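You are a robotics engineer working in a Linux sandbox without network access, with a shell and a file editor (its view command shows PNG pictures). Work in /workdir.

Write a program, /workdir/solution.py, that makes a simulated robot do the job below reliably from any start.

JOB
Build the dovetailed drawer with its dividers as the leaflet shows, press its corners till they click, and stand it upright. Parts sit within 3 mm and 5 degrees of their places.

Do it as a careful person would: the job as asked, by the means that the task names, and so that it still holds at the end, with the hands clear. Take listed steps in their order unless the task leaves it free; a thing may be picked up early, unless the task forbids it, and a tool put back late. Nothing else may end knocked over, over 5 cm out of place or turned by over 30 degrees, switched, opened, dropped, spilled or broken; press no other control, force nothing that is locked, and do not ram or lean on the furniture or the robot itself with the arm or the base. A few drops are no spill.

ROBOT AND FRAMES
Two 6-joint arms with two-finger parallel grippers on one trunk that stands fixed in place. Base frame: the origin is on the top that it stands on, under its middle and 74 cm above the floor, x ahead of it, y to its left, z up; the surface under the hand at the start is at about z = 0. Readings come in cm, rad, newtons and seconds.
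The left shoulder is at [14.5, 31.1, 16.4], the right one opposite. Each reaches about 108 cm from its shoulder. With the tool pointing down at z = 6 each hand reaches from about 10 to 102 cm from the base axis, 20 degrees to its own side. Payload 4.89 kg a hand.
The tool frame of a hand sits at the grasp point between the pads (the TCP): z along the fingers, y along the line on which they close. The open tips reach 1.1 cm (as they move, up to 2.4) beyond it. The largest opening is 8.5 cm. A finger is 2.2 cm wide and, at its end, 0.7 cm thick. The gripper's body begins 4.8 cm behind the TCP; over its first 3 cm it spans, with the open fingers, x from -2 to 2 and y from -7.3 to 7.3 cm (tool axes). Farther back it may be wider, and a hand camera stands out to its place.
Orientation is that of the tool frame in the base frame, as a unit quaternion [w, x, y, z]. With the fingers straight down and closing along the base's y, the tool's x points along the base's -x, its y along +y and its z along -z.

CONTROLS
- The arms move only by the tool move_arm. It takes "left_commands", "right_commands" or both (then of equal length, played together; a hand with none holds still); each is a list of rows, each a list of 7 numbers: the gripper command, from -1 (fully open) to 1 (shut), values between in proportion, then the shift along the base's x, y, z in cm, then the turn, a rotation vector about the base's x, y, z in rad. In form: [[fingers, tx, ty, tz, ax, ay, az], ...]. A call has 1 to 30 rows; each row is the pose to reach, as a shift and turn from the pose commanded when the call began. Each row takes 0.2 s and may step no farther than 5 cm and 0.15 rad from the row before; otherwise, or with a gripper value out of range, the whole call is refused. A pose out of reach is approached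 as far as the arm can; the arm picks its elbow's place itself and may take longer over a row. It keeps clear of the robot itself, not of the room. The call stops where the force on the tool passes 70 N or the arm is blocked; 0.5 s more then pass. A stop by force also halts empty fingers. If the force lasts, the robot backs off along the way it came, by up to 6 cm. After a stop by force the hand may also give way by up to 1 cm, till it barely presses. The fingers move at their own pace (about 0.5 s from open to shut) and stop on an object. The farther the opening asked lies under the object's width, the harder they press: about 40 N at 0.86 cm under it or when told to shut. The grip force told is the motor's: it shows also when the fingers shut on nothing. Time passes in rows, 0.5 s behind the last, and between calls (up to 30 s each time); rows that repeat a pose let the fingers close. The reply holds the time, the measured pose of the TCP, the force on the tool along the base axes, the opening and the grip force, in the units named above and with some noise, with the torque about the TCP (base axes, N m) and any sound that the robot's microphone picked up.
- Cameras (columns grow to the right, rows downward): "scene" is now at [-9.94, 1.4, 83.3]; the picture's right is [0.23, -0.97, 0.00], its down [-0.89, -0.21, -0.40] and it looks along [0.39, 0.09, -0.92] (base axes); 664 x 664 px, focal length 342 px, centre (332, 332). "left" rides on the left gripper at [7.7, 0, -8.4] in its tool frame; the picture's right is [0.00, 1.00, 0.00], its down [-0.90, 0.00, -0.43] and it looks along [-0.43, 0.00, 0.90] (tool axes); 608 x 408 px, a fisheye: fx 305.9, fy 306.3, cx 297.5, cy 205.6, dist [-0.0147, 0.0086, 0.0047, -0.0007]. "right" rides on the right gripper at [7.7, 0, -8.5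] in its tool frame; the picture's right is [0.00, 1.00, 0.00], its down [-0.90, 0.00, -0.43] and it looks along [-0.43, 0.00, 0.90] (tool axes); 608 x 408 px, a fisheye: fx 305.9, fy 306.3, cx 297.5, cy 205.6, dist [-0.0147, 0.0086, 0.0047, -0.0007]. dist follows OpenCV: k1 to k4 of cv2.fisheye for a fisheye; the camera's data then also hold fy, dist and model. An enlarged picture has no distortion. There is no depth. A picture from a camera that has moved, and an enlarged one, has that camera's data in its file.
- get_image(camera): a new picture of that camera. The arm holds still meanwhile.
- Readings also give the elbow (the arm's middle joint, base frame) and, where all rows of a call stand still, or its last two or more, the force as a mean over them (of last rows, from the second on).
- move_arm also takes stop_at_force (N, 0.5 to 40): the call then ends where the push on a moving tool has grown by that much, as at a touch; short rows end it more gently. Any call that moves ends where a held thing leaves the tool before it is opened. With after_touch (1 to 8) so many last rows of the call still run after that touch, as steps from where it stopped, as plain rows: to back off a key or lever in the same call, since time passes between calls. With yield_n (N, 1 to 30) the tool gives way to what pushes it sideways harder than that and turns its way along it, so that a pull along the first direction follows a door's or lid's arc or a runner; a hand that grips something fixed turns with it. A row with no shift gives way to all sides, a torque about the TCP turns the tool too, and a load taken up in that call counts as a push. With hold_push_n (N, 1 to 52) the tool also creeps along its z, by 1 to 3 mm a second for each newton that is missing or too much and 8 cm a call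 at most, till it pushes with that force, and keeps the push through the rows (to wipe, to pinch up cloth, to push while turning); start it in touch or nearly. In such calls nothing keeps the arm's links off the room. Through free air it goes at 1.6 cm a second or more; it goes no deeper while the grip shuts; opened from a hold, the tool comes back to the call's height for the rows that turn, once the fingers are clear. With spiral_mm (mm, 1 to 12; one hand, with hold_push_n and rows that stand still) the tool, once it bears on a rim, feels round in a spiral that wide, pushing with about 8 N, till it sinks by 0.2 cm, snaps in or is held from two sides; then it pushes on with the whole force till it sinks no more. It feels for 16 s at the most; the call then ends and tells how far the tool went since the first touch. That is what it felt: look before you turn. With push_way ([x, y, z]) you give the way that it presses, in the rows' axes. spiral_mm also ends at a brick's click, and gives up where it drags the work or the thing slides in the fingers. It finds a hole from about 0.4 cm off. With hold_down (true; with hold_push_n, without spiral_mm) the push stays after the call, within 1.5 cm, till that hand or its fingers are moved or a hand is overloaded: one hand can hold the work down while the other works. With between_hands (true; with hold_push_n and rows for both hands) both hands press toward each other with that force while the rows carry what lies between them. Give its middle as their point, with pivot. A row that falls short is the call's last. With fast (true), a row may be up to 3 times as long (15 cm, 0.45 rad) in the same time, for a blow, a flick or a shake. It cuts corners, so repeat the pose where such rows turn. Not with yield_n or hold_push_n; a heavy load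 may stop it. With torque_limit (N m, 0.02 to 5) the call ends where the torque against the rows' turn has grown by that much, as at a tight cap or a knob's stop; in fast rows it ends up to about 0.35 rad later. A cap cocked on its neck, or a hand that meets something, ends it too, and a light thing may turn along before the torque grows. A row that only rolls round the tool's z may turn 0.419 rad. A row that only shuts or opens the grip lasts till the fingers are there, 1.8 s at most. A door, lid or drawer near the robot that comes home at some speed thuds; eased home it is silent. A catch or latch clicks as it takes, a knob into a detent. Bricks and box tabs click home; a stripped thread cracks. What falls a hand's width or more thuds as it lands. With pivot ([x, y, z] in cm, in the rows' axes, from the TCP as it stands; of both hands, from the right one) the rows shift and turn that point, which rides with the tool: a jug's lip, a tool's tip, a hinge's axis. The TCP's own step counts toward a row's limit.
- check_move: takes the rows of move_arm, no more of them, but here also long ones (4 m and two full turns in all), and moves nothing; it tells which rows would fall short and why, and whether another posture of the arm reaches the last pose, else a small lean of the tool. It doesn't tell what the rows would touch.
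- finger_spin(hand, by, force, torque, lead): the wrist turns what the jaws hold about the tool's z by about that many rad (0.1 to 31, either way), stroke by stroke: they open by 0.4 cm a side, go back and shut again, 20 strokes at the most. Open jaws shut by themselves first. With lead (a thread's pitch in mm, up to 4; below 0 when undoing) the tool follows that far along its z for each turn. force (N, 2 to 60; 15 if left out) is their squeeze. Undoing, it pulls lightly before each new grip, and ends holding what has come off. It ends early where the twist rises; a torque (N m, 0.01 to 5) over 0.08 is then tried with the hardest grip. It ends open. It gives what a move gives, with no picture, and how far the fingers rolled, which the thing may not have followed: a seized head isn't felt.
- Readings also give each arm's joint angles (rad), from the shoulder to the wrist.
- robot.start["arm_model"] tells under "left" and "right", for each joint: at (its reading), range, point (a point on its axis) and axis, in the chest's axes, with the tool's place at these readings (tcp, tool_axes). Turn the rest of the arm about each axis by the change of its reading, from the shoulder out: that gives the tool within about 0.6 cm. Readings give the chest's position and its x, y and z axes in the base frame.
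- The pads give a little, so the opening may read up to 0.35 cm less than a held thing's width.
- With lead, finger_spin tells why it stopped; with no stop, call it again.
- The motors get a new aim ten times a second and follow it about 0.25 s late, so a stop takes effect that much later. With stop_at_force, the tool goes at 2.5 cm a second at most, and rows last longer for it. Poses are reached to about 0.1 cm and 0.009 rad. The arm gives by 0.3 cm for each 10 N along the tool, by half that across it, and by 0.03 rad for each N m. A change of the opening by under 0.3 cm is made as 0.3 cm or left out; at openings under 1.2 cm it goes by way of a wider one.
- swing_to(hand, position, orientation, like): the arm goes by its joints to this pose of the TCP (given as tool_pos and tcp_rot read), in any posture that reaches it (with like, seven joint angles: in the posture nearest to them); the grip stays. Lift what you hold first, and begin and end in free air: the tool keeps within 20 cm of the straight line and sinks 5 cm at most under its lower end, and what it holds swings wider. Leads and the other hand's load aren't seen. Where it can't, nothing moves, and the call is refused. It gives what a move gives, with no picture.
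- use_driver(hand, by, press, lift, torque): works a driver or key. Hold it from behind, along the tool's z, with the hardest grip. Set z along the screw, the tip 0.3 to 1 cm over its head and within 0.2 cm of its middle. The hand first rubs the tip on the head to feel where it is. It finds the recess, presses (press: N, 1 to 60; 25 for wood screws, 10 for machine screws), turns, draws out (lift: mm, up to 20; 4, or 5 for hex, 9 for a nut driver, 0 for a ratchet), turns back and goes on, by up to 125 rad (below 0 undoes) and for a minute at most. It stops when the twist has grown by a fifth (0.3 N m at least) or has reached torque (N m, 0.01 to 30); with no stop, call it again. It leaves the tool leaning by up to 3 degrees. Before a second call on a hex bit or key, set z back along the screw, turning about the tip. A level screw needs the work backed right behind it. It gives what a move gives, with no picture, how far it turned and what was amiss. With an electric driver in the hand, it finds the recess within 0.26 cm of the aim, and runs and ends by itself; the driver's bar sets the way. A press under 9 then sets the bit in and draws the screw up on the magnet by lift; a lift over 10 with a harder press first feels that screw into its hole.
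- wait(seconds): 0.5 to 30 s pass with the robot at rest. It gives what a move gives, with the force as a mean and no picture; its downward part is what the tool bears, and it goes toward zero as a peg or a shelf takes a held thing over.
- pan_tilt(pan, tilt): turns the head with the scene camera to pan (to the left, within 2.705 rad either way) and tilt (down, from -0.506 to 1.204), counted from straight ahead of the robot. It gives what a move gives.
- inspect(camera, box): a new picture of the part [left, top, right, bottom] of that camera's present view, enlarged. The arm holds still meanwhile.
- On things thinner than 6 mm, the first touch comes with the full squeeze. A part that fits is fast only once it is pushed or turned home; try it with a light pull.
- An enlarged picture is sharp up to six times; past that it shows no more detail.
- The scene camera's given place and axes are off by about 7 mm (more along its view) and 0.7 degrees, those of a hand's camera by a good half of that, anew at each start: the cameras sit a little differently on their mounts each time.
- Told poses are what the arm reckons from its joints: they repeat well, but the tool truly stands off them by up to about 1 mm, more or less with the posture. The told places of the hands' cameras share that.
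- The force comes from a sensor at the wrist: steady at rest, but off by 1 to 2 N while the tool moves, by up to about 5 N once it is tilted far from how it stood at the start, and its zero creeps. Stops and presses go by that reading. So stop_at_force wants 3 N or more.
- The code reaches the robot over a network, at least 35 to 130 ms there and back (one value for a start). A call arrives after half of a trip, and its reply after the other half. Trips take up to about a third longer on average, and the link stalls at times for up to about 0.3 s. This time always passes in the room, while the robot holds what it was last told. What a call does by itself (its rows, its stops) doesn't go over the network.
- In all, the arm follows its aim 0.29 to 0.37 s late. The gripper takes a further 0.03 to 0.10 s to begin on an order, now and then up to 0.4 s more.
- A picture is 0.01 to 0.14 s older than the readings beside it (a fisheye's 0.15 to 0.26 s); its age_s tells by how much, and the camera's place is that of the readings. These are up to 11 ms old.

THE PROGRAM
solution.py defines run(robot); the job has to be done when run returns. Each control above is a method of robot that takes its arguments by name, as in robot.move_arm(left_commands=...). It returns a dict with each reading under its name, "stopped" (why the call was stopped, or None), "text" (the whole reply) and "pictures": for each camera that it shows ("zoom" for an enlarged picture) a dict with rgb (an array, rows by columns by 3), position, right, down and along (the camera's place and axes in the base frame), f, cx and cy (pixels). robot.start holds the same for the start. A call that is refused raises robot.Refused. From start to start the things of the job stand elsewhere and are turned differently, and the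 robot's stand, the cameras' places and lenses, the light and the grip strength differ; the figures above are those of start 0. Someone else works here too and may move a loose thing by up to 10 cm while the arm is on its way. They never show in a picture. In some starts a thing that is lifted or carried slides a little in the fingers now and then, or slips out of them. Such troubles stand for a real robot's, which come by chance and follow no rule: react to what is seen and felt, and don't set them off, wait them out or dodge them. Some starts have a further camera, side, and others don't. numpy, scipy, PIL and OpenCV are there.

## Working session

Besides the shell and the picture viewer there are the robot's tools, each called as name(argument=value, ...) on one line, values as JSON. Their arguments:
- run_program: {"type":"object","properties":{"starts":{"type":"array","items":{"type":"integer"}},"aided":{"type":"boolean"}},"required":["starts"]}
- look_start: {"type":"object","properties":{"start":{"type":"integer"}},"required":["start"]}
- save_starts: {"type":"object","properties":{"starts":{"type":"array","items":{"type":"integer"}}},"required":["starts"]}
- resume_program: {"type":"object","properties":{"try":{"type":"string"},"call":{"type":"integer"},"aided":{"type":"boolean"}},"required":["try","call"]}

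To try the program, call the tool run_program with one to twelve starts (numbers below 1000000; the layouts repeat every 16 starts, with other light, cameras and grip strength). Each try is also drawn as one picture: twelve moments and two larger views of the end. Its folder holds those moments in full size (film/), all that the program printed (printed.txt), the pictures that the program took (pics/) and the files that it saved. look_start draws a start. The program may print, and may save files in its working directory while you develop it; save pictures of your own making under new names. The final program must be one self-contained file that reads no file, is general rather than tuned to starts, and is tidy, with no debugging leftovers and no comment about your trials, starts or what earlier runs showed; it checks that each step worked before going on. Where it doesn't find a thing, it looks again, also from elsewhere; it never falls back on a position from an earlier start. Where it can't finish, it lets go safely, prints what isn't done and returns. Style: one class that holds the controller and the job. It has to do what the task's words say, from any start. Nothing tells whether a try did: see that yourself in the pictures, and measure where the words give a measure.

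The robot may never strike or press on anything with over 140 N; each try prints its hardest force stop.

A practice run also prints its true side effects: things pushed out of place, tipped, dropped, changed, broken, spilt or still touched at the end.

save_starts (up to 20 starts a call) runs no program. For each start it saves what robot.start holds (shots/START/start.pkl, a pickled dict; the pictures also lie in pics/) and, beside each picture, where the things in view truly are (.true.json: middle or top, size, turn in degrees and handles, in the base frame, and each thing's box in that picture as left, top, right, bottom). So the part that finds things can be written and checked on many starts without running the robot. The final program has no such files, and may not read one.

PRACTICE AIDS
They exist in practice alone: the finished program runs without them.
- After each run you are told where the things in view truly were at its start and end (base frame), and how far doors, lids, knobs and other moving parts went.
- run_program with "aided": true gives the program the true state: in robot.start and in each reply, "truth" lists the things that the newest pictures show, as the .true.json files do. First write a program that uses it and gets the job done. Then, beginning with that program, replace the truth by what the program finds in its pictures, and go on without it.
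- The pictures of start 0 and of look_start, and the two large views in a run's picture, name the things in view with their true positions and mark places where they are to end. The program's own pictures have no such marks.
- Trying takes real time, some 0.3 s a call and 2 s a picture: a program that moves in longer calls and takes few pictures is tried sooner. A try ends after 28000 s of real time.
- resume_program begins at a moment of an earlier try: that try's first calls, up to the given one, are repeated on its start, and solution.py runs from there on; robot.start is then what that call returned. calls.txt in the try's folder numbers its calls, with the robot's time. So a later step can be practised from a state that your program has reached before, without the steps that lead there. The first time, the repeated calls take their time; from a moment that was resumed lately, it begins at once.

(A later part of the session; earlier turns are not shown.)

```bash
cd /workdir; cat solution.py | sed -n 1,520p
```

```text
import functools
import itertools
from types import SimpleNamespace as Record

import cv2
import numpy as np
from scipy import fft
from scipy.spatial import ConvexHull, KDTree
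from scipy.spatial.transform import Rotation


# ---------------------------------------------------------------- rigid motions (cm, rad)

X, Y, Z = np.eye(3)
E, SAME = np.eye(6), np.eye(4)


def pose(place=(0, 0, 0), axes=None):
    matrix = np.eye(4)
    matrix[:3, 3] = place
    if axes is not None:
        matrix[:3, :3] = axes
    return matrix


def shift(x=0.0, y=0.0, z=0.0):
    return pose((x, y, z))


def turn(vector, about=(0, 0, 0)):
    """Rotation by a rotation vector about a point."""
    axes = Rotation.from_rotvec(vector).as_matrix()
    return pose(np.asarray(about) - axes @ about, axes)


def spin(axis, degrees, about=(0, 0, 0)):
    return turn(np.asarray(axis) * np.radians(degrees), about)


def inverse(matrix):
    return pose(-matrix[:3, :3].T @ matrix[:3, 3], matrix[:3, :3].T)


def apply(matrix, points):
    return np.asarray(points, float) @ matrix[:3, :3].T + matrix[:3, 3]


def difference(start, end, point=(0, 0, 0)):
    """Shift of a body's point and turn of the body (base axes) from one pose to another."""
    angle = Rotation.from_matrix(end[:3, :3] @ start[:3, :3].T).as_rotvec()
    return np.r_[apply(end, point) - apply(start, point), angle]


def moved(matrix, step, point=(0, 0, 0)):
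    """The pose after such a shift and turn."""
    return pose(step[:3]) @ turn(step[3:], apply(matrix, point)) @ matrix


def unit(vectors):
    return vectors / np.linalg.norm(vectors, axis=-1, keepdims=True)


def heading(vector):
    return np.degrees(np.arctan2(vector[1], vector[0]))


# ---------------------------------------------------------------- solids


def block(xs, ys, zs):
    return np.array(list(itertools.product(xs, ys, zs)), float)


def bulk(pieces):
    """A union of convex pieces, each given by its corners."""
    faces = [np.unique(ConvexHull(corners).equations.round(6), axis=0) for corners in pieces]
    most = max(map(len, faces))
    corners = np.vstack(pieces)
    low, high = corners.min(0), corners.max(0)
    return Record(planes=np.array([np.vstack([f, np.repeat(f[:1], most - len(f), 0)]) for f in faces]),
                  middle=(low + high) / 2, box=block(*zip(low, high)))


def centre(body):
    return apply(body.pose, body.shape.middle)


def corners(body):
    return apply(body.pose, body.shape.box)


def edge_points(body):
    return apply(body.pose, body.shape.points)


def distance(shape, points):
    """How far points (in the shape's frame) are outside it; an underestimate off its corners."""
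    return (shape.planes[..., :3] @ points.T + shape.planes[..., 3:]).max(1).min(0)


def as_balls(points):
    return np.c_[points, np.zeros(len(points))]


def gap(balls, others):
    """For each ball (centre and radius), its gap to the nearest of the others."""
    return (np.linalg.norm(balls[:, None, :3] - others[:, :3], axis=2) - others[:, 3]).min(1) - balls[:, 3]


def clearance(balls, body):
    if hasattr(body, "balls"):
        return gap(balls, body.balls)
    return distance(body.shape, apply(inverse(body.pose), balls[:, :3])) - balls[:, 3]


def plank(shape):
    """The frame and half size of the box round a board: x along its length, y across its width."""
    low, high = shape.points.min(0), shape.points.max(0)
    order = np.argsort(low - high)
    x, y, _ = np.eye(3)[order]
    return pose((low + high) / 2, np.c_[x, y, np.cross(x, y)]), (high - low)[order] / 2


def twins(shape):
    """The turns of a board, in its own frame, that leave its outline about as it is."""
    frame = plank(shape)[0]
    return [SAME] + [frame @ spin(axis, 180) @ inverse(frame) for axis in (X, Y, Z)]


def solid(pieces, rounded=(), outline=False, spacing=0.5):
    """A bulk with samples along its true edges, to be found in pictures; its rounded pieces have no edges."""
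    shape, segments = bulk(pieces), []
    shape.planes = bulk(pieces + list(rounded)).planes
    for corners in pieces:
        hull = ConvexHull(corners)
        for i, (triangle, others) in enumerate(zip(hull.simplices, hull.neighbors)):
            for k, j in enumerate(others):
                if j > i and hull.equations[i, :3] @ hull.equations[j, :3] < 0.999:
                    segments.append(corners[np.delete(triangle, k)])
    samples = []
    for a, b in segments:
        length = np.linalg.norm(b - a)
        count = max(2, int(round(length / spacing))) if length > 0.3 else 0
        samples += [np.r_[a + (b - a) * (i + 0.5) / count, (b - a) / length, length / count / 2]
                    for i in range(count)]
    samples = np.array(samples)
    across = unit(np.cross(samples[:, 3:6], [0.53, 0.61, 0.59]))
    filled = np.zeros(len(samples))
    for angle in (np.arange(72) + 0.3) * np.pi / 36:
        probe = samples[:, :3] + 0.01 * (np.cos(angle) * across + np.sin(angle) * np.cross(samples[:, 3:6], across))
        filled += distance(shape, probe) < 1e-5
    samples = samples[(abs(filled - 36) > 1) & (filled < 68)]
    samples = samples[np.unique(samples[:, :3].round(2), axis=0, return_index=True)[1]]
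    shape.points, shape.tangents, shape.reach = samples[:, :3], samples[:, 3:6], samples[:, 6]
    shape.outline = np.full(len(samples), outline)
    return shape


def hidden(body, points, eye):
    """Which points a body, be it a solid or a set of balls, hides from the eye."""
    if len(points) > 600:
        return np.concatenate([hidden(body, half, eye) for half in np.array_split(points, 2)])
    if hasattr(body, "balls"):
        rays, centres = points - eye, body.balls[:, :3] - eye
        along = np.clip(centres @ rays.T / (rays ** 2).sum(1), 0, 1)
        return (np.linalg.norm(along[..., None] * rays - centres[:, None], axis=2) < body.balls[:, 3:]).any(0)
    back = inverse(body.pose)
    points, eye = apply(back, points), apply(back, eye)
    normals, offsets = body.shape.planes[..., :3], body.shape.planes[..., 3:] + 0.004
    start, slope = normals @ points.T + offsets, normals @ (eye - points).T
    with np.errstate(divide="ignore", invalid="ignore"):
        crossing = -start / slope
    enter = np.where(slope < 0, crossing, 0).max(1)
    leave = np.where(slope >= 0, crossing, 1).min(1)
    return (np.maximum(enter, 0) < np.minimum(leave, 1)).any(0)


# ---------------------------------------------------------------- pictures


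def project(view, points):
    local = apply(inverse(view.pose), points)
    return local[..., :2] / np.maximum(local[..., 2:], 1e-3) * view.f + view.centre


def sample(image, pixels):
    flat = pixels.reshape(len(pixels), -1, 2).astype(np.float32)
    values = cv2.remap(image, flat[..., 0], flat[..., 1], cv2.INTER_LINEAR, borderMode=cv2.BORDER_REPLICATE)
    return values.reshape(pixels.shape[:-1] + image.shape[2:])


def visible_edges(view, body, scenery):
    """The edge samples of a body that the view shows: place, pixel, pixel normal, pixel half length."""
    shape = body.shape
    points = apply(body.pose, shape.points)
    pixels = project(view, points)
    ends = project(view, points + shape.tangents @ body.pose[:3, :3].T * shape.reach[:, None]) - pixels
    reach = np.linalg.norm(ends, axis=1)
    depth = apply(inverse(view.pose), points)[:, 2]
    keep = (depth > 3) & (reach > 1) & (pixels > 6).all(1) & (pixels < np.array(view.image.shape[1::-1]) - 7).all(1)
    if shape.outline.any():
        sight = shape.points - apply(inverse(body.pose), view.pose[:3, 3])
        keep &= ~shape.outline | (distance(shape, shape.points + 0.05 * unit(sight)) > 0)
    for other in [body] + [b for b in scenery if b is not body] + view.screens:
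        index = np.flatnonzero(keep)
        keep[index] = ~hidden(other, points[index], view.pose[:3, 3])
    normals = ends[keep][:, ::-1] * [1, -1] / reach[keep, None]
    return Record(points=points[keep], pixels=pixels[keep], normals=normals, reach=reach[keep],
                  scale=view.f / depth[keep], index=np.flatnonzero(keep), kind=abs(shape.tangents[keep]).argmax(1))


def balance(kinds):
    """Weights that keep a part's many long edges from drowning its few cross edges."""
    return 1 / np.sqrt(np.bincount(kinds)[kinds] + 10)


def edge_profiles(view, edges, span):
    """Colour contrast across each edge sample, for pixel offsets from -span to span."""
    offsets = np.arange(-span - 1, span + 2)
    along = edges.normals[:, ::-1] * [-1, 1] * np.minimum(edges.reach, 14)[:, None] * 0.85
    grid = (edges.pixels[:, None, None] + offsets[:, None, None] * edges.normals[:, None, None]
            + np.linspace(-1, 1, 11)[:, None] * along[:, None, None])
    colours = sample(view.image, grid).mean(2)
    return np.linalg.norm(colours[:, 2:] - colours[:, :-2], axis=2)


def match_edges(view, edges, radius):
    """Offset (px) and trust of the picture edge that best answers each sample within the radius (cm)."""
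    window = np.maximum(radius * edges.scale, 2.0)[:, None]
    span = int(min(window.max(), 40)) + 4
    contrast = edge_profiles(view, edges, span)
    offsets = np.arange(-span + 1, span)
    left, middle, right = contrast[:, :-2], contrast[:, 1:-1], contrast[:, 2:]
    peaks = (middle >= left) & (middle > right) & (abs(offsets) <= window + 0.5)
    merit = peaks * np.sqrt(middle) * np.exp(-(offsets / window) ** 2)
    rows, best = np.arange(len(merit)), merit.argmax(1)
    left, middle, right = left[rows, best], middle[rows, best], right[rows, best]
    found = offsets[best] + 0.5 * (left - right) / np.minimum(left - 2 * middle + right, -1e-6)
    floor = np.percentile(contrast, 25, axis=1)
    strength = np.maximum(middle - floor - view.grain, 0) * (merit[rows, best] > 0)
    return np.clip(found, -span, span), strength ** 2 / (strength ** 2 + (3 * view.grain) ** 2)


def lonely(edge_sets):
    """Trust in each sample: low where another edge runs close beside it and blurs into it."""
    pixels, normals, reach = map(np.concatenate, zip(*[(e.pixels, e.normals, e.reach) for e in edge_sets]))
    near = KDTree(pixels).query(pixels, list(range(1, 13)))[1].clip(0, len(pixels) - 1)
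    across = abs(np.einsum("ijk,ik->ij", pixels[near] - pixels[:, None], normals))
    along = abs(np.einsum("ijk,ik->ij", pixels[near] - pixels[:, None], normals[:, ::-1] * [-1, 1]))
    parallel = abs(np.einsum("ijk,ik->ij", normals[near], normals)) > 0.9
    close = ((across > 0.7) & (across < 4.5) & (along < reach[near] + 1) & parallel).any(1)
    return np.split(np.where(close, 0.08, 1.0), np.cumsum([len(edges.reach) for edges in edge_sets])[:-1])


def fit(views, bodies, scenery=(), radii=(0.2, 0.12, 0.07, 0.05), mounts=()):
    """Moves the bodies (and the cameras, within their own doubt) till their edges lie on the pictures' edges.

    Bodies, stances and mounts each have a pose and a doubt: the spread of shift and turn, in their own axes,
    about where they are on entry.  Each body is left with the share of its edges that were found."""
    stances = list({id(v.stance): v.stance for v in views}.values())
    unknowns = list(bodies) + stances + list(mounts)
    slot = {id(u): slice(6 * i, 6 * i + 6) for i, u in enumerate(unknowns)}
    pivots = [b.shape.middle for b in bodies] + [np.zeros(3)] * (len(unknowns) - len(bodies))
    priors = [getattr(u, "told", u.pose) for u in unknowns]
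    everything = list(bodies) + list(scenery)

    def levers(points, gradient, pivot):
        return np.hstack([gradient, np.cross(points - pivot, gradient)])

    for radius in radii:
        rows, errors, trusts, spreads, owners = [], [], [], [], []
        for view in views:
            view.pose = view.stance.pose @ view.mount.pose
            sets = [visible_edges(view, body, everything) for body in bodies]
            for number, (body, edges, clear) in enumerate(zip(bodies, sets, lonely(sets))):
                if len(edges.points) == 0:
                    continue
                found, trust = match_edges(view, edges, radius)
                slant = np.einsum("ij,ij->i", edges.normals, edges.pixels - view.centre) / view.f
                gradient = np.c_[edges.normals, -slant] @ view.pose[:3, :3].T * edges.scale[:, None]
                row = np.zeros((len(found), 6 * len(unknowns)))
                row[:, slot[id(body)]] = levers(edges.points, gradient, centre(body))
                row[:, slot[id(view.stance)]] = -levers(edges.points, gradient, view.stance.pose[:3, 3])
                if id(view.mount) in slot:
                    local = levers(edges.points, gradient, view.pose[:3, 3]).reshape(-1, 2, 3)
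                    row[:, slot[id(view.mount)]] = -(local @ view.stance.pose[:3, :3]).reshape(-1, 6)
                rows.append(row)
                errors.append(found)
                trusts.append(np.c_[trust, clear])
                spreads.append(np.c_[np.hypot(0.6, 0.012 * edges.scale), np.hypot(0.5, 0.3 * radius * edges.scale)])
                owners.append(np.c_[np.full(len(found), number), edges.kind])
        if not rows:
            for body in bodies:
                body.share, body.seen = 0.0, 0
            return
        rows, errors, trusts, spreads, owners = map(np.concatenate, (rows, errors, trusts, spreads, owners))
        belief, pull = np.zeros((rows.shape[1],) * 2), np.zeros(rows.shape[1])
        for unknown, pivot, prior in zip(unknowns, pivots, priors):
            axes = np.kron(np.eye(2), prior[:3, :3])
            k = slot[id(unknown)]
            belief[k, k] = axes @ np.diag(np.asarray(unknown.doubt, float) ** -2) @ axes.T
            pull[k] = belief[k, k] @ difference(unknown.pose, prior, pivot)
        step = np.zeros(rows.shape[1])
        for loose in (3, 2, 1, 1, 1):
            inlier = 1 / (1 + ((errors - rows @ step) / (loose * spreads[:, 1])) ** 2) ** 2
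            weighted = rows.T * (trusts.prod(1) * inlier / spreads[:, 0] ** 2)
            information = weighted @ rows + belief
            step = np.linalg.solve(information, weighted @ errors + pull)
        for unknown, pivot in zip(unknowns, pivots):
            unknown.pose = moved(unknown.pose, step[slot[id(unknown)]], pivot)
    for view in views:
        view.pose = view.stance.pose @ view.mount.pose
    good = (abs(errors - rows @ step) < 2 * spreads[:, 1]) * trusts[:, 0]
    spread = np.sqrt(np.diag(np.linalg.inv(information)))
    for number, body in enumerate(bodies):
        mine = owners[:, 0] == number
        body.seen = int(mine.sum())
        body.share = float(np.average(good[mine], weights=balance(owners[mine, 1]))) if body.seen else 0.0
        body.spread = spread[slot[id(body)]]


def refit(views, body, scenery, radii, slide=0.5, mounts=()):
    """Fits a body that rests on the table: it may slide and turn there, but hardly rise or tilt."""
    upright = abs(body.pose[2, :3]) > 0.7
    body.told = body.pose
    body.doubt = np.r_[np.where(upright, 0.02, slide), np.where(upright, slide / 10, 0.015 if body.stand else 0.004)]
    fit(views, [body], scenery, radii, mounts)


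def edge_maps(view, sigma):
    """How clearly each pixel shows an edge, at this blur; a map for each of twelve directions, one below the other."""
    octave = round(2 * np.log2(max(sigma, 0.8))) / 2
    if octave not in view.maps:
        smooth = cv2.GaussianBlur(view.image, (0, 0), 2 ** octave)
        dx, dy = (cv2.Sobel(smooth, cv2.CV_32F, *order) * (2 ** octave / 4) for order in ((1, 0), (0, 1)))
        xx, xy, yy = (np.einsum("ijk,ijk->ij", a, b) * view.mask for a, b in ((dx, dx), (dx, dy), (dy, dy)))
        angles = np.arange(12, dtype=np.float32)[:, None, None] * np.pi / 6
        aligned = np.sqrt(np.maximum(1.5 * (xx - yy) * np.cos(angles) + 3 * xy * np.sin(angles) - (xx + yy) / 2, 0))
        aligned /= aligned + 12
        view.maps[octave] = np.vstack(np.uint8(128.5 + 127 * (aligned - aligned.mean(0))))
    return view.maps[octave]


def search(views, body, steps, scenery=(), blur=0.1, samples=250):
    """Moves a body by the one of the steps (shift and turn, base axes) that lays its edges on the most contrast."""
    score, middle = np.zeros(len(steps)), centre(body)
    turns = Rotation.from_rotvec(steps[:, 3:]).as_matrix()
    for view in views:
        edges = visible_edges(view, body, scenery)
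        if len(edges.points) == 0:
            continue
        pick = slice(None, None, len(edges.points) // samples + 1)
        maps, size = edge_maps(view, 0.5 * blur * np.median(edges.scale)), np.array(view.mask.shape[::-1])
        rows = np.round(np.angle(edges.normals[pick] @ [1, 1j]) * 12 / np.pi) % 12 * size[1]
        weights = balance(edges.kind)[pick] * pick.step
        lens = np.c_[np.eye(3, 2) * view.f, np.r_[view.centre, 1]] @ view.pose[:3, :3].T
        motions = lens @ np.dstack([turns, middle + steps[:, :3] - view.pose[:3, 3]])
        points = np.c_[edges.points[pick] - middle, np.ones(len(rows))].T.astype(np.float32)
        for k in range(0, len(steps), 2000):
            x, y, depth = (motions[k:k + 2000].astype(np.float32) @ points).transpose(1, 0, 2)
            x, y = (x / depth.clip(1)).clip(0, size[0] - 1), (y / depth.clip(1)).clip(0, size[1] - 1) + rows
            score[k:k + 2000] += (cv2.remap(maps, np.float32(x), np.float32(y), cv2.INTER_LINEAR) - 128.0) @ weights
    body.pose = moved(body.pose, steps[score.argmax()], body.shape.middle)
    return score.max()


def framed(view, points):
    """Which points lie in the picture with no arm before them."""
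    pixels = project(view, points)
    inside = (pixels > 6).all(1) & (pixels < np.array(view.image.shape[1::-1]) - 7).all(1)
    for screen in view.screens:
        inside[inside] = ~hidden(screen, points[inside], view.pose[:3, 3])
    return inside


def masked(view, known):
    """The view without what it shows of the known bodies."""
    mask = view.mask.copy()
    for body in known:
        outline = project(view, edge_points(body))
        cv2.fillConvexPoly(mask, cv2.convexHull(outline.clip(-3000, 3000).astype(np.int32)), 0)
    return Record(**{**vars(view), "mask": cv2.erode(mask, np.ones((9, 9))), "maps": {}})


def unexplained(view, known, ruddy):
    """The view without the edges of the known bodies, and only where it is so much redder than on the whole."""
    red = cv2.medianBlur(np.log((view.image[..., 0] + 4) / (view.image[..., 1] + 4)), 5)
    mask = view.mask * cv2.dilate(np.uint8(red > np.median(red) + ruddy), np.ones((9, 9)))
    for body in known:
        edges = visible_edges(view, body, known)
        half = edges.normals[:, ::-1] * [-1, 1] * edges.reach[:, None]
        ends = np.stack([edges.pixels - half, edges.pixels + half], 1)
        cv2.polylines(mask, ends.round().astype(np.int32), False, 0, 7)
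    return Record(**{**vars(view), "mask": mask, "maps": {}})


def sighted(view, height):
    """The point at this height in the middle of the picture."""
    eye = view.pose[:3, 3]
    sight = view.pose[:3, :3] @ np.r_[np.divide(view.mask.shape[::-1], 2) - view.centre, view.f]
    return eye + sight * (height - eye[2]) / sight[2]


def table_grid(view, height, size, pitch):
    xs, ys = sighted(view, 0)[:2, None] + (np.arange(size) - size // 2) * pitch
    return np.stack(np.meshgrid(xs, ys, height, indexing="ij"), -1)[:, :, 0]


def scan(view, body):
    """Likely places and turns (score, middle, yaw) of a low body: its level edges are correlated with those of
    the picture as laid out flat at their height."""
    size, pitch = 256, 0.28
    shape, middle = body.shape, centre(body)
    points, tangents = apply(body.pose, shape.points), shape.tangents @ body.pose[:3, :3].T
    level = (abs(tangents[:, 2]) < 0.1) & ~hidden(body, points, middle + 45 * Z)
    places = (points - middle) @ [1, 1j, 0]
    weights = (tangents @ [1, 1j, 0]) ** 2 * shape.reach * balance(abs(shape.tangents).argmax(1))
    layers, guesses, grid = [], [], table_grid(view, middle[2], size, pitch)
    for height in np.unique(points[level, 2].round()):
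        layer = level & (points[:, 2].round() == height)
        pixels = project(view, table_grid(view, points[layer, 2].mean(), size, pitch))
        plan = cv2.GaussianBlur(sample(view.image, pixels), (0, 0), 0.8)
        field = -((cv2.Sobel(plan, cv2.CV_32F, 0, 1) + 1j * cv2.Sobel(plan, cv2.CV_32F, 1, 0)) ** 2).sum(2)
        field *= sample(view.mask, pixels) / (abs(field) + 30 * np.sqrt(abs(field)) + 1)
        layers.append((layer, fft.fft2(field.astype(np.complex64))))
    for yaw in range(0, 360, 3):
        twist, product = np.exp(1j * np.radians(yaw)), 0
        for layer, spectrum in layers:
            cells, template = places[layer] * twist / pitch, np.zeros((size, size), np.complex64)
            np.add.at(template, (cells.real.round().astype(int), cells.imag.round().astype(int)),
                      weights[layer] * twist ** 2)
            product = product + spectrum * fft.fft2(template).conj()
        score = fft.ifft2(product).real.copy()
        for _ in range(2):
            i, j = np.unravel_index(score.argmax(), score.shape)
            guesses.append((score[i, j], grid[i, j], yaw))
            cv2.circle(score, (int(j), int(i)), 9, 0, -1)
    return guesses


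def sweep(view, body):
    """Likely places and turns (score, middle, yaw) of a tall body, whose looks change from place to place."""
    middle, steps, guesses = centre(body), lattice((E[0], 7.8, 0.6), (E[1], 7.8, 0.6)), []
    for dx, dy, yaw in itertools.product((-15, 0, 15), (-15, 0, 15), range(0, 360, 6)):
        probe = Record(shape=body.shape, pose=slid(body, sighted(view, middle[2]) + (dx, dy, 0), yaw))
        guesses.append((search([view], probe, steps, blur=0.6, samples=120), centre(probe), yaw))
    return guesses


def slid(body, middle, yaw):
    """The body's pose with its middle moved there and turned by so many degrees about the upright."""
    return pose(middle - centre(body)) @ spin(Z, yaw, centre(body)) @ body.pose


def candidates(views, body, known, count=12):
    """The likeliest distinct poses of a body in any of the views, each with its view."""
    finder = sweep if corners(body)[:, 2].max() > 8 else scan
    guesses = [(*guess, view) for view in views for guess in finder(masked(view, known), body)]
    chosen = []
    for _, middle, yaw, view in sorted(guesses, key=lambda guess: -guess[0]):
        if len(chosen) < count and all(view is not seen or np.linalg.norm(middle - other) > 2.5
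                                       or np.cos(np.radians(yaw - angle)) < 0.9 for other, angle, seen in chosen):
            chosen.append((middle, yaw, view))
    return [(slid(body, middle, yaw), view) for middle, yaw, view in chosen]


def line_support(view, ends):
    """How clearly the view shows an edge between each pair of pixels."""
    size = np.array(view.mask.shape[::-1])
    rows = np.round(np.angle((ends[:, 1] - ends[:, 0]) @ [1j, -1]) * 12 / np.pi) % 12 * size[1]
    pixels = np.linspace(ends[:, 0], ends[:, 1], 24, axis=1).clip(0, size - 1)
    return sample(edge_maps(view, 1.4), pixels + rows[:, None, None] * [0, 1]).mean(1) - 128


def strokes(view):
    """The boldest straight edges in a view, each as the rays to its two ends."""
    red, green, _ = np.moveaxis(view.image * (110 / view.image.mean()), 2, 0)
    detector = cv2.createLineSegmentDetector(scale=0.6)
    found = [detector.detect(np.uint8(layer.clip(0, 255)))[0] for layer in (1.2 * green, 3 * (red - green) + 40)]
    ends = np.vstack([lines for lines in found if lines is not None] + [np.eye(1, 4)[None]]).reshape(-1, 2, 2)
    ends = ends[np.argsort(-line_support(view, ends) * np.linalg.norm(ends[:, 1] - ends[:, 0], axis=1))[:50]]
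    return np.dstack([ends - view.centre, np.full(ends.shape[:2], view.f)]) @ view.pose[:3, :3].T


def rods(views, length, known):
    """Distinct lines in space of this length, each by its two ends, that show as an edge in all the views."""
    rays, pieces = [strokes(view) for view in views], []
    for i, j in itertools.permutations(range(len(views)), 2):
        eye, normals = views[i].pose[:3, 3], unit(np.cross(rays[j][:, 0], rays[j][:, 1]))
        depths = normals @ (views[j].pose[:3, 3] - eye) / (rays[i] @ normals.T + 1e-9)
        pieces += list((eye + depths[..., None] * rays[i][:, :, None]).swapaxes(1, 2).reshape(-1, 2, 3))
    pieces = np.reshape([(a, b) for a, b in pieces if np.linalg.norm(b - a) < length + 3
                         and -0.4 < min(a[2], b[2]) and max(a[2], b[2]) < 23], (-1, 2, 3))
    if len(pieces) == 0:
        return []
    reach = length * unit(pieces[:, 1:] - pieces[:, :1])
    lines = np.array([pieces.mean(1, keepdims=True) + reach * [[k / 10 - 0.5], [k / 10 + 0.5]] for k in range(-4, 5)])
    support = np.sqrt(np.clip([[line_support(view, project(view, ends)) for ends in lines] for view in views], 0, None))
    support, chosen = support.sum(0) * (lines[..., 2] > -0.6).all(2), []
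    for rod in lines[support.argmax(0), np.arange(len(pieces))][np.argsort(-support.max(0))[:500]]:
        if (all(np.linalg.norm(np.cross(rod - a, unit(b - a)), axis=1).max() > 0.8 for a, b in chosen)
                and all(clearance(as_balls(rod), body).max() > 0.4 for body in known)):
            chosen.append(rod)
    return chosen[:24]


def planks(views, half, known):
    """The likeliest poses of a box of this half size, longest along its x, however it lies among the known bodies."""
    shape, dice, guesses = solid([block(*zip(-half, half))]), np.random.default_rng(0), []
    for rod in rods(views, 2 * half[0], known):
        way, middle, trials = unit(rod[1] - rod[0]), rod.mean(0), []
        across = unit(np.cross(way, [0.01, 0.02, 1]))
        for roll, side in itertools.product(range(0, 360, 30), (-1, 1)):
            box = Record(shape=shape, pose=pose(middle, np.c_[way, across, np.cross(way, across)])
                         @ spin(X, roll) @ shift(0, half[1], side * half[2]))
            rolling = np.r_[np.cross(way, centre(box) - middle), way]
            steps = lattice((np.r_[way, 0, 0, 0], 4, 0.4), (rolling, 0.24, 0.08))
            box.support = search(views, box, steps, blur=0.25) if corners(box)[:, 2].min() > -2 else -np.inf
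            trials.append(box)
        guesses += boldest(trials, 1)
```

```bash
cd /workdir; cat solution.py | sed -n 520,1000p
```

```text
        guesses += boldest(trials, 1)
    guesses = boldest(guesses, 10)
    for box, scale in itertools.product(guesses, (1, 0.5)):
        steps = dice.normal(0, [[0.4, 0.2, 0.2], [0.1, 0.02, 0.02]], (1500, 2, 3)) @ box.pose[:3, :3].T
        box.support = search(views, box, scale * steps.reshape(-1, 6), known, 0.25 * scale)
    return [box.pose for box in boldest(guesses, 5)]


def boldest(guesses, count):
    return sorted(guesses, key=lambda guess: -guess.support)[:count]


def green_sheet(view):
    """The outline on the table around the large green patches in the view; None if there are none."""
    grid = table_grid(view, 0.2, 200, 0.4)
    pixels = project(view, grid)
    red, green, blue = np.moveaxis(sample(view.image, pixels), 2, 0)
    patches = np.uint8((green > 1.2 * red) & (green > 1.03 * blue) & (sample(view.mask, pixels) > 0.5))
    patches = cv2.morphologyEx(patches, cv2.MORPH_OPEN, np.ones((5, 5)))
    count, labels, stats, _ = cv2.connectedComponentsWithStats(patches)
    large = [label for label in range(1, count) if stats[label, cv2.CC_STAT_AREA] > 300]
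    return cv2.convexHull(np.float32(grid[np.isin(labels, large), :2]))[:, 0] if large else None


def unslide(views, body, tool, scenery, far):
    """Moves a held body within the plane of the pads to where the views show it."""
    x, y, z = tool[:3, :3].T

    def slide(probe, halves, pitches, blur):
        ways = np.r_[x, 0, 0, 0], np.r_[z, 0, 0, 0], np.r_[np.cross(y, centre(probe) - tool[:3, 3]), y]
        probe.support = search(views, probe, lattice(*zip(ways, halves, pitches)), scenery, blur)
        return probe

    tilts = [Record(shape=body.shape, pose=turn(tilt[:3], tool[:3, 3]) @ body.pose)
             for tilt in lattice((np.r_[y, 0, 0, 0], far / 3, 0.22))]
    body.pose = boldest([slide(tilt, (far, far, 0.1), (0.25, 0.25, 0.025), 0.3) for tilt in tilts], 1)[0].pose
    slide(body, (0.5, 0.5, 0.05), (0.06, 0.06, 0.006), 0.08)


def lattice(*axes):
    """All sums of steps along the given (direction of six numbers, half range, pitch)."""
    steps = np.zeros((1, 6))
    for direction, half, pitch in axes:
        count = int(round(half / pitch))
        steps = (steps[:, None] + np.outer(np.arange(-count, count + 1) * pitch, direction)).reshape(-1, 6)
    return steps


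def slides(half, pitch, turn_pitch):
    """Small shifts and turns on the table."""
    return lattice((E[0], half, pitch), (E[1], half, pitch), (E[5], 0.06, turn_pitch))


def stance_doubt(spread):
    return [spread] * 3 + [spread / 35] * 3


def make_view(picture, mount, spread):
    """A picture with its camera, whose told place may be off by `spread` cm on top of the mount's error."""
    smooth = cv2.GaussianBlur(picture["rgb"].astype(np.float32), (0, 0), 0.8)
    band = cv2.blur(smooth, (9, 1))
    grain = np.percentile(np.linalg.norm(band[2:] - band[:-2], axis=2), 50)
    told, mask = camera_pose(picture), np.pad(np.ones(np.subtract(smooth.shape[:2], 6), np.float32), 3)
    return Record(image=smooth, stance=Record(pose=told, told=told, doubt=stance_doubt(spread)), mount=mount,
                  pose=told @ mount.pose, f=picture["f"], centre=np.array([picture["cx"], picture["cy"]]) - 0.5,
                  grain=max(1.5 * grain, 1.2), screens=[], mask=mask, maps={})


def camera_pose(picture):
    axes = Rotation.from_matrix(np.c_[picture["right"], picture["down"], picture["along"]]).as_matrix()
    return pose(picture["position"], axes)


def union(members):
    """One solid out of several, each given with its pose."""
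    most = max(shape.planes.shape[1] for shape, _ in members)
    planes = [np.pad(shape.planes @ inverse(place), ((0, 0), (0, most - shape.planes.shape[1]), (0, 0)), "edge")
              for shape, place in members]
    box = np.vstack([apply(place, shape.box) for shape, place in members])
    low, high = box.min(0), box.max(0)
    return Record(planes=np.vstack(planes), box=block(*zip(low, high)), middle=(low + high) / 2,
                  points=np.vstack([apply(place, shape.points) for shape, place in members]),
                  tangents=np.vstack([shape.tangents @ place[:3, :3].T for shape, place in members]),
                  reach=np.concatenate([shape.reach for shape, _ in members]),
                  outline=np.concatenate([shape.outline for shape, _ in members]))


def together(bodies):
    """One body out of several."""
    return Record(shape=union([(body.shape, body.pose) for body in bodies]), pose=SAME)


def lengthwise(body):
    """The level direction in which a resting body is longest."""
    axis = body.pose[:3, (np.ptp(body.shape.box, axis=0) * (abs(body.pose[2, :3]) < 0.5)).argmax()]
    return unit(axis * [1, 1, 0])


# ---------------------------------------------------------------- the arms

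HANDS = ("left", "right")
OTHER = {"left": "right", "right": "left"}
UPPER_ARM, FOREARM, WRIST_OFFSET, WRIST, HAND = 42.5, 39.2, 13.4, 10.0, 24.2
LINK_MARGIN, WRIST_MARGIN = 2.4, 1.2
SCOOP_OPENING = 5.0
BOTH_REACH = (42, 0, 0)  # a place on the table where both hands work well
DOWN = pose(axes=np.diag([-1.0, 1.0, -1.0]))


def tool_pose(place, yaw=0.0, lean=0.0):
    """Fingers down, then leaning by `lean` degrees towards the heading `yaw`; the camera is on the other side."""
    return pose(place) @ spin(Z, yaw) @ spin(Y, -lean) @ DOWN


def make_arm(start, hand):
    model = start["arm_model"][hand]
    chest = pose(start["chest position"], np.array(start["chest axes"]).T)
    return Record(base=apply(chest, model["point"][0]), side=1 if hand == "left" else -1,
                  limits=np.array(model["range"])[[0, 1, 3, 4, 5, 6]])


def joints_for(arm, tool):
    """The joint angles, elbow up, that put the tool at a pose, or as near to it as they can."""
    wrist = tool[:3, 3] - HAND * tool[:3, 2] - arm.base
    radius = max(np.hypot(*wrist[:2]), WRIST_OFFSET)
    azimuth = np.arctan2(wrist[1], wrist[0]) + arm.side * np.arcsin(WRIST_OFFSET / radius)
    out, across = np.array([[np.cos(azimuth), np.sin(azimuth), 0], [-np.sin(azimuth), np.cos(azimuth), 0]])
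    link = np.cross(tool[:3, 2], across)
    link /= np.linalg.norm(link)
    ahead, up = (wrist - WRIST * link) @ np.c_[out, Z]
    cosine = np.clip((ahead ** 2 + up ** 2 - UPPER_ARM ** 2 - FOREARM ** 2) / (2 * UPPER_ARM * FOREARM), -1, 1)
    elbow = np.arccos(cosine)
    shoulder = np.arctan2(ahead, up) - np.arctan2(FOREARM * np.sin(elbow), UPPER_ARM + FOREARM * cosine)
    return np.array([-arm.side * azimuth, shoulder, elbow, shoulder + elbow + np.arctan2(link[2], link @ out),
                     np.arccos(-arm.side * tool[:3, 2] @ across),
                     arm.side * np.arctan2(-link @ tool[:3, 1], -link @ tool[:3, 0])])


def ease(arm, tool, joints):
    """How far, in rad, the arm keeps within the postures in which it moves well."""
    radius = np.hypot(*(tool[:2, 3] - HAND * tool[:2, 2] - arm.base[:2]))
    to_limits = np.minimum(joints - arm.limits[:, 0], arm.limits[:, 1] - joints).min()
    return min(to_limits - 0.06, 0.83 - abs(np.cos(joints[4])), joints[2] - 0.25, (radius - WRIST_OFFSET - 1) / 5)


def posture(arm, joints):
    """The tool's pose, and the corners of the arm's centre line from the base to the wrist."""
    azimuth, shoulder, elbow, pitch, tilt, roll = joints * [-arm.side, 1, 1, 1, 1, arm.side]
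    out, across = np.array([[np.cos(azimuth), np.sin(azimuth), 0], [-np.sin(azimuth), np.cos(azimuth), 0]])
    pitch -= shoulder + elbow
    link, offset = np.cos(pitch) * out + np.sin(pitch) * Z, -arm.side * WRIST_OFFSET * across
    upper, fore = (np.sin(angle) * out + np.cos(angle) * Z for angle in (shoulder, shoulder + elbow))
    line = np.cumsum([arm.base, offset, UPPER_ARM * upper, -offset, FOREARM * fore, offset, WRIST * link], 0)
    along = np.sin(tilt) * np.cross(across, link) - arm.side * np.cos(tilt) * across
    x = np.sin(roll) * np.cross(along, link) - np.cos(roll) * link
    return pose(line[-1] + HAND * along, np.c_[x, np.cross(along, x), along]), line


def tip_reach(opening):
    """How far the fingertips stand out beyond the TCP."""
    return np.sqrt(5.7 ** 2 - max(opening / 2 - 0.63, 0) ** 2) - 3.3


@functools.lru_cache(None)
def gripper(opening):
    tip, half = tip_reach(opening), opening / 2
    pieces = [block((-3.8, 3.8), (-4.3, 4.3), (-14.2, -6.3)), block((-2, 2), (-3.7, 3.7), (-6.3, -4.8))]
    for s in (-1, 1):
        root = block((-1.5, 1.5), (s * (half - 0.05), s * (half + 2.2)), [tip - 3.8])
        pieces += [np.vstack([root, block((-1.2, 1.2), (s * (half - 0.05), s * (half + 0.9)), [tip + 0.1])]),
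                   np.vstack([root, block((-2, 2), (s * 0.5, s * 6.5), [-6.5])])]
    return bulk(pieces)


def beads(start, end, radius, count=4):
    """Balls (centre and radius) along a line."""
    balls = np.full((count, 4), float(radius))
    balls[:, :3] = start + np.arange(count)[:, None] * np.subtract(end, start) / (count - 1)
    return balls


def finger_balls(opening):
    tip, half = tip_reach(opening), opening / 2
    return np.vstack([[(-0.6, s * (half + 0.35), tip - 0.55, 0.55), (0.6, s * (half + 0.35), tip - 0.55, 0.55),
                       (0, s * (half + 0.3), tip - 2, 1.1), (0, s * (half + 0.6), tip - 3.3, 1.2),
                       (0, s * (half + 0.8), tip - 4.8, 2), (0, s * (half / 2 + 2.8), -6, 2)] for s in (-1, 1)])


def hand_balls(tool, opening):
    """Balls that fill a hand, by its sections."""
    sections = dict(camera=beads((7.7, 0, -9.5), (4.5, 0, -11.5), 2.8, 2), palm=beads((0, 0, -9), (0, 0, -18), 4.3),
                    fingers=finger_balls(opening))
    return {name: np.c_[apply(tool, balls[:, :3]), balls[:, 3]] for name, balls in sections.items()}


def arm_balls(arm, joints, opening):
    """Balls that fill an arm, by its sections."""
    tool, c = posture(arm, joints)
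    lateral, link, along = (c[1] - c[0]) / WRIST_OFFSET, (c[6] - c[5]) / WRIST, tool[:3, 2]
    return Record(base=beads(c[0] - 14 * Z, c[0] + 2 * Z, 6, 5),
                  upper=np.vstack([beads(c[1] - 9.6 * lateral, c[1] + 2.4 * lateral, 6),
                                   beads(c[1] + 0.4 * lateral, c[2] + 0.4 * lateral, 5, 13)]),
                  forearm=np.vstack([beads(c[2], c[3] - 3 * lateral, 6.5, 3),
                                     beads(c[3], c[4] + 0.04 * (c[4] - c[3]), 4.5, 12)]),
                  wrist=np.vstack([beads(c[4] - 1.3 * lateral, c[5] - 0.7 * lateral, 4),
                                   beads(c[5] - link, c[6] + link, 4),
                                   beads(c[6] - 2 * along, c[6] + 6 * along, 4, 3)]),
                  **hand_balls(tool, opening))


# The trunk's foot and the pole that bears the head.
POLE = np.vstack([beads((0, 0, 2), (0, 0, 7), 5, 2), beads((-3.7, 0, 10), (-15.7, 0, 70), 1.2, 25)])


def pinch(point, yaw, lean, width):
    """The tool pose whose fingertips, shut on this width, reach down to the point with their lower corners."""
    aside = 1.1 * np.clip(lean / 45, -1, 1)
    lift = (1.1 - abs(aside)) * abs(np.sin(np.radians(lean)))
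    return shift(z=lift) @ tool_pose(point, yaw, lean) @ shift(x=-aside, z=-tip_reach(width))


@functools.lru_cache(None)
def pinches(width, bite):
    """Pinches from above on a board that lies along x, each with its distance from the middle."""
    return [(pinch((offset, 0, -bite), yaw, lean, width), abs(offset))
            for yaw in (0, 180) for lean in range(-45, 46, 15) for offset in (0, 1.5, -1.5, 3, -3, 5, -5, 7, -7)]


def holds(part):
    """All the ways to pinch a board, in its own frame."""
    low, high = part.handle.points.min(0), part.handle.points.max(0)
    size = high - low
    for (along, across, up), sign in itertools.product(itertools.permutations(range(3)), (1, -1)):
        if size[along] > 15 and size[across] < 6:
            y, z = np.eye(3)[across], sign * np.eye(3)[up]
            face = pose((low + high + z * size) / 2, np.c_[np.cross(y, z), y, z])
            width = size[across]
            for tool, offset in pinches(width, min(part.bite, size[up] - 0.12)):
                yield Record(tool=face @ tool, offset=offset, up=z, width=width, opening=width + part.slack)


def scooping(hinge, length, side):
    """Tool poses by which the pad on one side of the tool raises a plate's rim, and slides under it.
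    The plate lies flat along the x of the frame `hinge`."""
    pad = spin(Z, -90 * side) @ DOWN @ shift(y=-side * SCOOP_OPENING / 2, z=-tip_reach(SCOOP_OPENING))
    return [hinge @ spin(Y, -rise) @ shift(x=length) @ spin(Y, rise + lean) @ shift(z=-bite) @ pad
            for rise, lean, bite in ((0, 5, 0), (4, 5, 0), (9, 19, 0), (16, 33, 0.2), (24, 47, 1.2), (31, 50, 2.6))]


def squeezed(grip, shape):
    """A part's pose in the tool's frame once the pads have set it square and midway between them."""
    axis = abs(grip[1, :3]).argmax()
    grip = turn(np.cross(grip[:3, axis] * np.sign(grip[1, axis]), Y)) @ grip
    return shift(y=-apply(grip, (shape.points.min(0) + shape.points.max(0)) / 2)[1]) @ grip


def slack_doubt(grip):
    """How a held part may lie otherwise than thought, in its own axes: the pads leave it three ways."""
    closing = abs(grip[1, :3]) > 0.7
    return np.r_[np.where(closing, 0.08, 0.3), np.where(closing, 0.04, 0.008)]


def roomiest(options):
    """Of the options, each a cost, its gaps and a choice, the one whose least gap most outweighs its cost.
    Gives that gap and the choice, which is None if all are too tight."""
    best, result = -np.inf, (-np.inf, None)
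    for cost, gaps, choice in sorted(options, key=lambda option: option[0]):
        for spare in itertools.accumulate(gaps, min, initial=2.0):
            if spare < 0.2 or spare - cost <= best:
                break
        else:
            best, result = spare - cost, (spare, choice)
    return result


def between(start, goal, pace):
    """Evenly spaced poses after the start, up to the goal, no more than `pace` cm apart."""
    step = difference(start, goal)
    count = int(np.ceil(max(np.linalg.norm(step[:3]) / pace, np.linalg.norm(step[3:]) / 0.1) - 1e-6))
    return [moved(start, step * (i + 1) / count) for i in range(count)]


def swing(arm, start, goal):
    """Tool poses after the start, up to the goal, as the joints turn evenly."""
    probes = [posture(arm, joints)[0] for joints in np.linspace(start, goal, 5)]
    longest = max(max(np.linalg.norm(step[:3]) / 3.0, np.linalg.norm(step[3:]) / 0.11)
                  for step in map(difference, probes, probes[1:]))
    return [posture(arm, joints)[0] for joints in np.linspace(start, goal, int(4 * longest) + 2)[1:]]


# ---------------------------------------------------------------- the parts
# Drawer frame: x from front to back, y from its underside to its open top, z from its left side to its right.

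HEIGHT, WIDTH, INSIDE, THICK = 5.6, 19.0, 9.3, 1.0
GROOVE, GROOVE_DEPTH, PLAY = (0.94, 1.43), 0.42, 0.03
BOTTOM_Y = sum(GROOVE) / 2
WALLS = ("back", "front")
CLICKS = 3  # back, front and right side each click once as their corners come home
DADOS, DADO_WIDTH, SLOTS = (WIDTH / 2 - 2.89, WIDTH / 2 + 2.89), 0.67, (-3.2, 3.2)
FRONT = Record(way=-1, thick=1.4, flare=0.2, tails=((0.82, 2.32), (3.28, 4.78)))
BACK = Record(way=1, thick=1.0, flare=0.19, tails=((0.815, 4.585),))
TIPPING_GRASP = tool_pose((INSIDE + BACK.thick / 2, HEIGHT - 1.9, WIDTH / 2), -90, 45) @ shift(z=-tip_reach(BACK.thick))
FOOTPRINT = block(np.linspace(-INSIDE - 2.4, INSIDE + 1, 12), np.linspace(-WIDTH, HEIGHT, 12), [1])


def side_pieces(outer, inner):
    floor = inner + np.sign(outer - inner) * GROOVE_DEPTH
    xs = (PLAY - INSIDE, INSIDE - PLAY)
    pieces = [block(xs, (0, HEIGHT), (outer, floor)), block(xs, (0, GROOVE[0]), (floor, inner)),
              block(xs, (GROOVE[1], HEIGHT), (floor, inner))]
    for wall in (FRONT, BACK):
        for low, high in wall.tails:
            tip = block([wall.way * (INSIDE + wall.thick)], (low - wall.flare, high + wall.flare), (outer, inner))
            pieces.append(np.vstack([block([wall.way * xs[1]], (low, high), (outer, inner)), tip]))
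    return pieces


def wall_pieces(wall):
    def depth(*values):
        return [wall.way * (INSIDE + value) for value in values]

    zs = (THICK + PLAY, WIDTH - THICK - PLAY)
    pieces = [block(depth(GROOVE_DEPTH, wall.thick), (0, HEIGHT), zs),
              block(depth(0, GROOVE_DEPTH), (0, GROOVE[0]), zs)]
    cuts = [zs[0]] + [z + s * DADO_WIDTH / 2 for z in DADOS for s in (-1, 1)] + [zs[1]]
    pieces += [block(depth(0, GROOVE_DEPTH), (GROOVE[1], HEIGHT), cuts[i:i + 2]) for i in (0, 2, 4)]
    sockets = [(y + s * PLAY, y + s * (PLAY + wall.flare)) for tail in wall.tails for y, s in zip(tail, (-1, 1))]
    cuts = [(0, 0)] + sockets + [(HEIGHT, HEIGHT)]
    for low, high in zip(cuts[::2], cuts[1::2]):
        for root, tip, way in ((zs[0], PLAY, 1), (zs[1], WIDTH - PLAY, -1)):
            pieces.append(np.vstack([block(depth(d), (low[k] + ease, high[k] - ease), levels)
                                     for ease, levels in ((0, (root, tip + way * 0.12)), (0.12, [tip]))
                                     for k, d in enumerate((ease, wall.thick - ease))]))
    return pieces


def knob_piece():
    angles = np.arange(8) * np.pi / 4
    return np.array([[-INSIDE - d, 2.95 + 0.95 * np.cos(a), WIDTH / 2 + 0.95 * np.sin(a)]
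                     for a in angles for d in (1.4, 3.0)])


def bottom_pieces():
    def plate(x, z, half):
        return block((-x, x), (BOTTOM_Y - half, BOTTOM_Y + half), (WIDTH / 2 - z, WIDTH / 2 + z))

    return [np.vstack([plate(8.85, 8.4, 0.2), plate(9.08, 8.4, 0.09), plate(9.05, 8.85, 0.08)]),
            np.vstack([plate(9.45, 7.0, 0.2), plate(9.26, 8.4, 0.2), plate(9.65, 7.38, 0.09), plate(9.46, 8.4, 0.09)])]


def divider_pieces(half, slots, solid_half):
    """Own frame: x along it, y across it, z up from its lower edge."""
    def bar(xs, low, high):
        return np.vstack([block(xs, (-0.3, 0.3), (low + 0.1 * (low == 0), high - 0.1 * (high == 3.8))),
                          block(xs, (-0.2, 0.2), (low, high))])

    cuts = [-half] + [x + s * 0.34 for x in slots for s in (-1, 1)] + [half]
    return [bar(cuts[i:i + 2], *(solid_half if i % 2 else (0, 3.8))) for i in range(5)]


def stand_pieces(half, top):
    """A holder for boards that stand along its x."""
    return [block((-7, 7), (-half, half), (0, 1))] + [block((s * 5, s * 6.6), (-half, half), (1, top)) for s in (-1, 1)]


def make_parts():
    """All things by name, each lying as it does in the kit.  To be fitted, a part is held across its own y.

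    sure:   the share of its edges that proves it is found
    faint:  the least share that counts once it has fallen
    ruddy:  how much redder than the table it is at the least
    stand:  the holder that it stands in
    bite:   how far the fingertips go over it at the most
    slack:  how much wider than it the fingers open
    seats:  its possible poses in the drawer
    ready:  its height above the seat just before it engages
    keys:   points that have to meet the drawer
    sights: good directions, in its own frame, to watch that from
    """
    def sights(x, y, z):
        return unit(block((-x, x), (-y, y), [z]))

    def wall(kind, rounded, place, sure):
        x = kind.way * (INSIDE + kind.thick / 2)
        return Record(shape=solid(wall_pieces(kind), rounded), pose=place @ spin(Y, 90), sure=sure, slack=1.2,
                      keys=np.array([(x, HEIGHT / 2, 1), (x, HEIGHT / 2, 6)]), sights=sights(0, 0.9, 0.45))

    def divider(shape, y, seat):
        return Record(shape=shape, pose=shift(0, y, 1), sure=0.55, slack=1.8, ready=4.6,
                      seats=[seat, seat @ spin(Z, 180)], keys=block(shape.box[[0, -1], 0], [0], [0]),
                      sights=sights(0, 0.8, 0.6), stand="rack", ruddy=0.17)

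    long = solid(divider_pieces(9.65, SLOTS, (0, 1.9)))
    short = solid(divider_pieces(8.4, np.subtract(DADOS, WIDTH / 2), (1.9, 3.8)))
    along = shift(y=BOTTOM_Y + 0.2) @ spin(X, -90)
    across = shift(z=WIDTH / 2) @ along @ spin(Z, 90)
    easel = np.vstack([block((-9.65, 9.65), (-21, 21), [0]), block([5.35], (-21, 21), [26.5])])
    parts = {
        "left side": Record(shape=solid(side_pieces(0, THICK)), pose=SAME, sure=0.78),
        "back": wall(BACK, [], shift(z=INSIDE + BACK.thick), 0.78),
        "front": wall(FRONT, [knob_piece()], shift(z=-INSIDE), 0.55),
        "bottom": Record(shape=solid(bottom_pieces(), outline=True), pose=shift(0, -BOTTOM_Y, 0.35), stand="holder",
                         sure=0.5, faint=0.58, bite=3, slack=3.6,
                         seats=[SAME, spin(Z, 180, (0, BOTTOM_Y, 0))], ready=17.9,
                         keys=block((-9.4, 9.4), [BOTTOM_Y], [1]), sights=sights(0.62, 0.28, 0.7)),
        "right side": Record(shape=solid(side_pieces(WIDTH, WIDTH - THICK)), pose=shift(z=THICK - WIDTH), sure=0.78,
                             keys=block((-10, 10), [HEIGHT / 2], [WIDTH - 0.5]), sights=sights(0, 0.94, 0.34)),
        "first long divider": divider(long, 5.7, shift(z=DADOS[0]) @ along),
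        "second long divider": divider(long, 1.9, shift(z=DADOS[1]) @ along),
        "first short divider": divider(short, -1.9, shift(x=SLOTS[0]) @ across),
        "second short divider": divider(short, -5.7, shift(x=SLOTS[1]) @ across),
        "rack": Record(shape=solid(stand_pieces(8, 2.8)), pose=SAME, sure=0.55, stand="rack"),
        "holder": Record(shape=solid(stand_pieces(4, 3.4)), pose=SAME, sure=0.45, stand="holder"),
        "leaflet": Record(shape=solid([easel], spacing=1), pose=SAME, sure=0.5)}
    usual = dict(stand=None, lost=True, fallen=False, faint=0.35, ruddy=-1, bite=1.7, slack=1.6, seats=[SAME],
                 ready=1.4)
    return {name: Record(**{**usual, "name": name, "handle": part.shape, **vars(part)}) for name, part in parts.items()}


# ---------------------------------------------------------------- the robot at work

TRIES = 12


class Trouble(Exception):
    """A step did not go as it should."""


class DrawerBuilder:
    """Builds the drawer on its left side, tips it upright and sets the dividers in.

    Every part is a model whose edges are fitted to the pictures.  While one hand fits a part, the camera of the
    other watches the joint.  A step that goes wrong raises Trouble and is tried again from what is then seen."""

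    def __init__(self, robot):
        self.robot, self.now = robot, robot.start
        self.arms = {hand: make_arm(robot.start, hand) for hand in HANDS}
        self.aim = {hand: self.tool(hand) for hand in HANDS}
        self.jaw = {hand: -1.0 for hand in HANDS}
        self.held = {hand: None for hand in HANDS}
        self.cameras = {hand: Record(lens=robot.start["pictures"][hand], pose=SAME, told=SAME,
                                     eye=inverse(self.tool(hand)) @ camera_pose(robot.start["pictures"][hand]),
                                     doubt=[0.4, 0.4, 0.7] + [0.007] * 3) for hand in HANDS}
        self.parts = make_parts()
        self.drawer = self.parts["left side"]
        self.members = [(self.drawer.shape, SAME)]
        self.unseen = Record(pose=SAME, shape=bulk([block((5, 120), (-120, 120), (-1, 20)),
                                                    block((50, 120), (-120, 120), (0, 28))]))
        self.mat, self.site, self.walls, self.clicks, self.setbacks = None, None, WALLS, 0, []
        self.dice, self.mood = np.random.default_rng(0), np.zeros((2, 3, 4))

    def whim(self, hand, tool):
        """A chance cost of a pose, drawn anew after each setback, that makes the next try differ from the last."""
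        return np.sum(self.mood[HANDS.index(hand)] * tool[:3] * [1, 1, 1, 0.03])

    # ------------------------------------------------------------ moving

    def tool(self, hand):
        w, x, y, z = self.now[hand + "_tcp_rot"]
        return pose(self.now[hand + "_tool_pos"], Rotation.from_quat([x, y, z, w]).as_matrix())

    def opening(self, hand):
        return self.now[hand + "_gripper_width"]

    def force(self, hand):
        return np.array(self.now.get(hand + "_mean force", self.now[hand + "_force"]))

    def feel(self):
        """Takes in the last reply: joints that click home or pop open again, and whether a held part is still there."""
        heard = str(self.now.get("heard"))
        self.clicks += heard.count("snap") - heard.count("pop")
        for hand, part in self.held.items():
            if part:
                part.pose = self.tool(hand) @ part.grip
                if "left the tool" in str(self.now["stopped"]) or self.opening(hand) < part.width / 2:
                    self.held[hand], part.lost, part.fallen = None, True, True
                    raise Trouble(f"the {part.name} slipped out of the fingers")

    def play(self, hand, path, guard=None):
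        """Runs the tool through the poses; True if a touch of `guard` newtons ended that early."""
        options = {"stop_at_force": guard} if guard else {}
```

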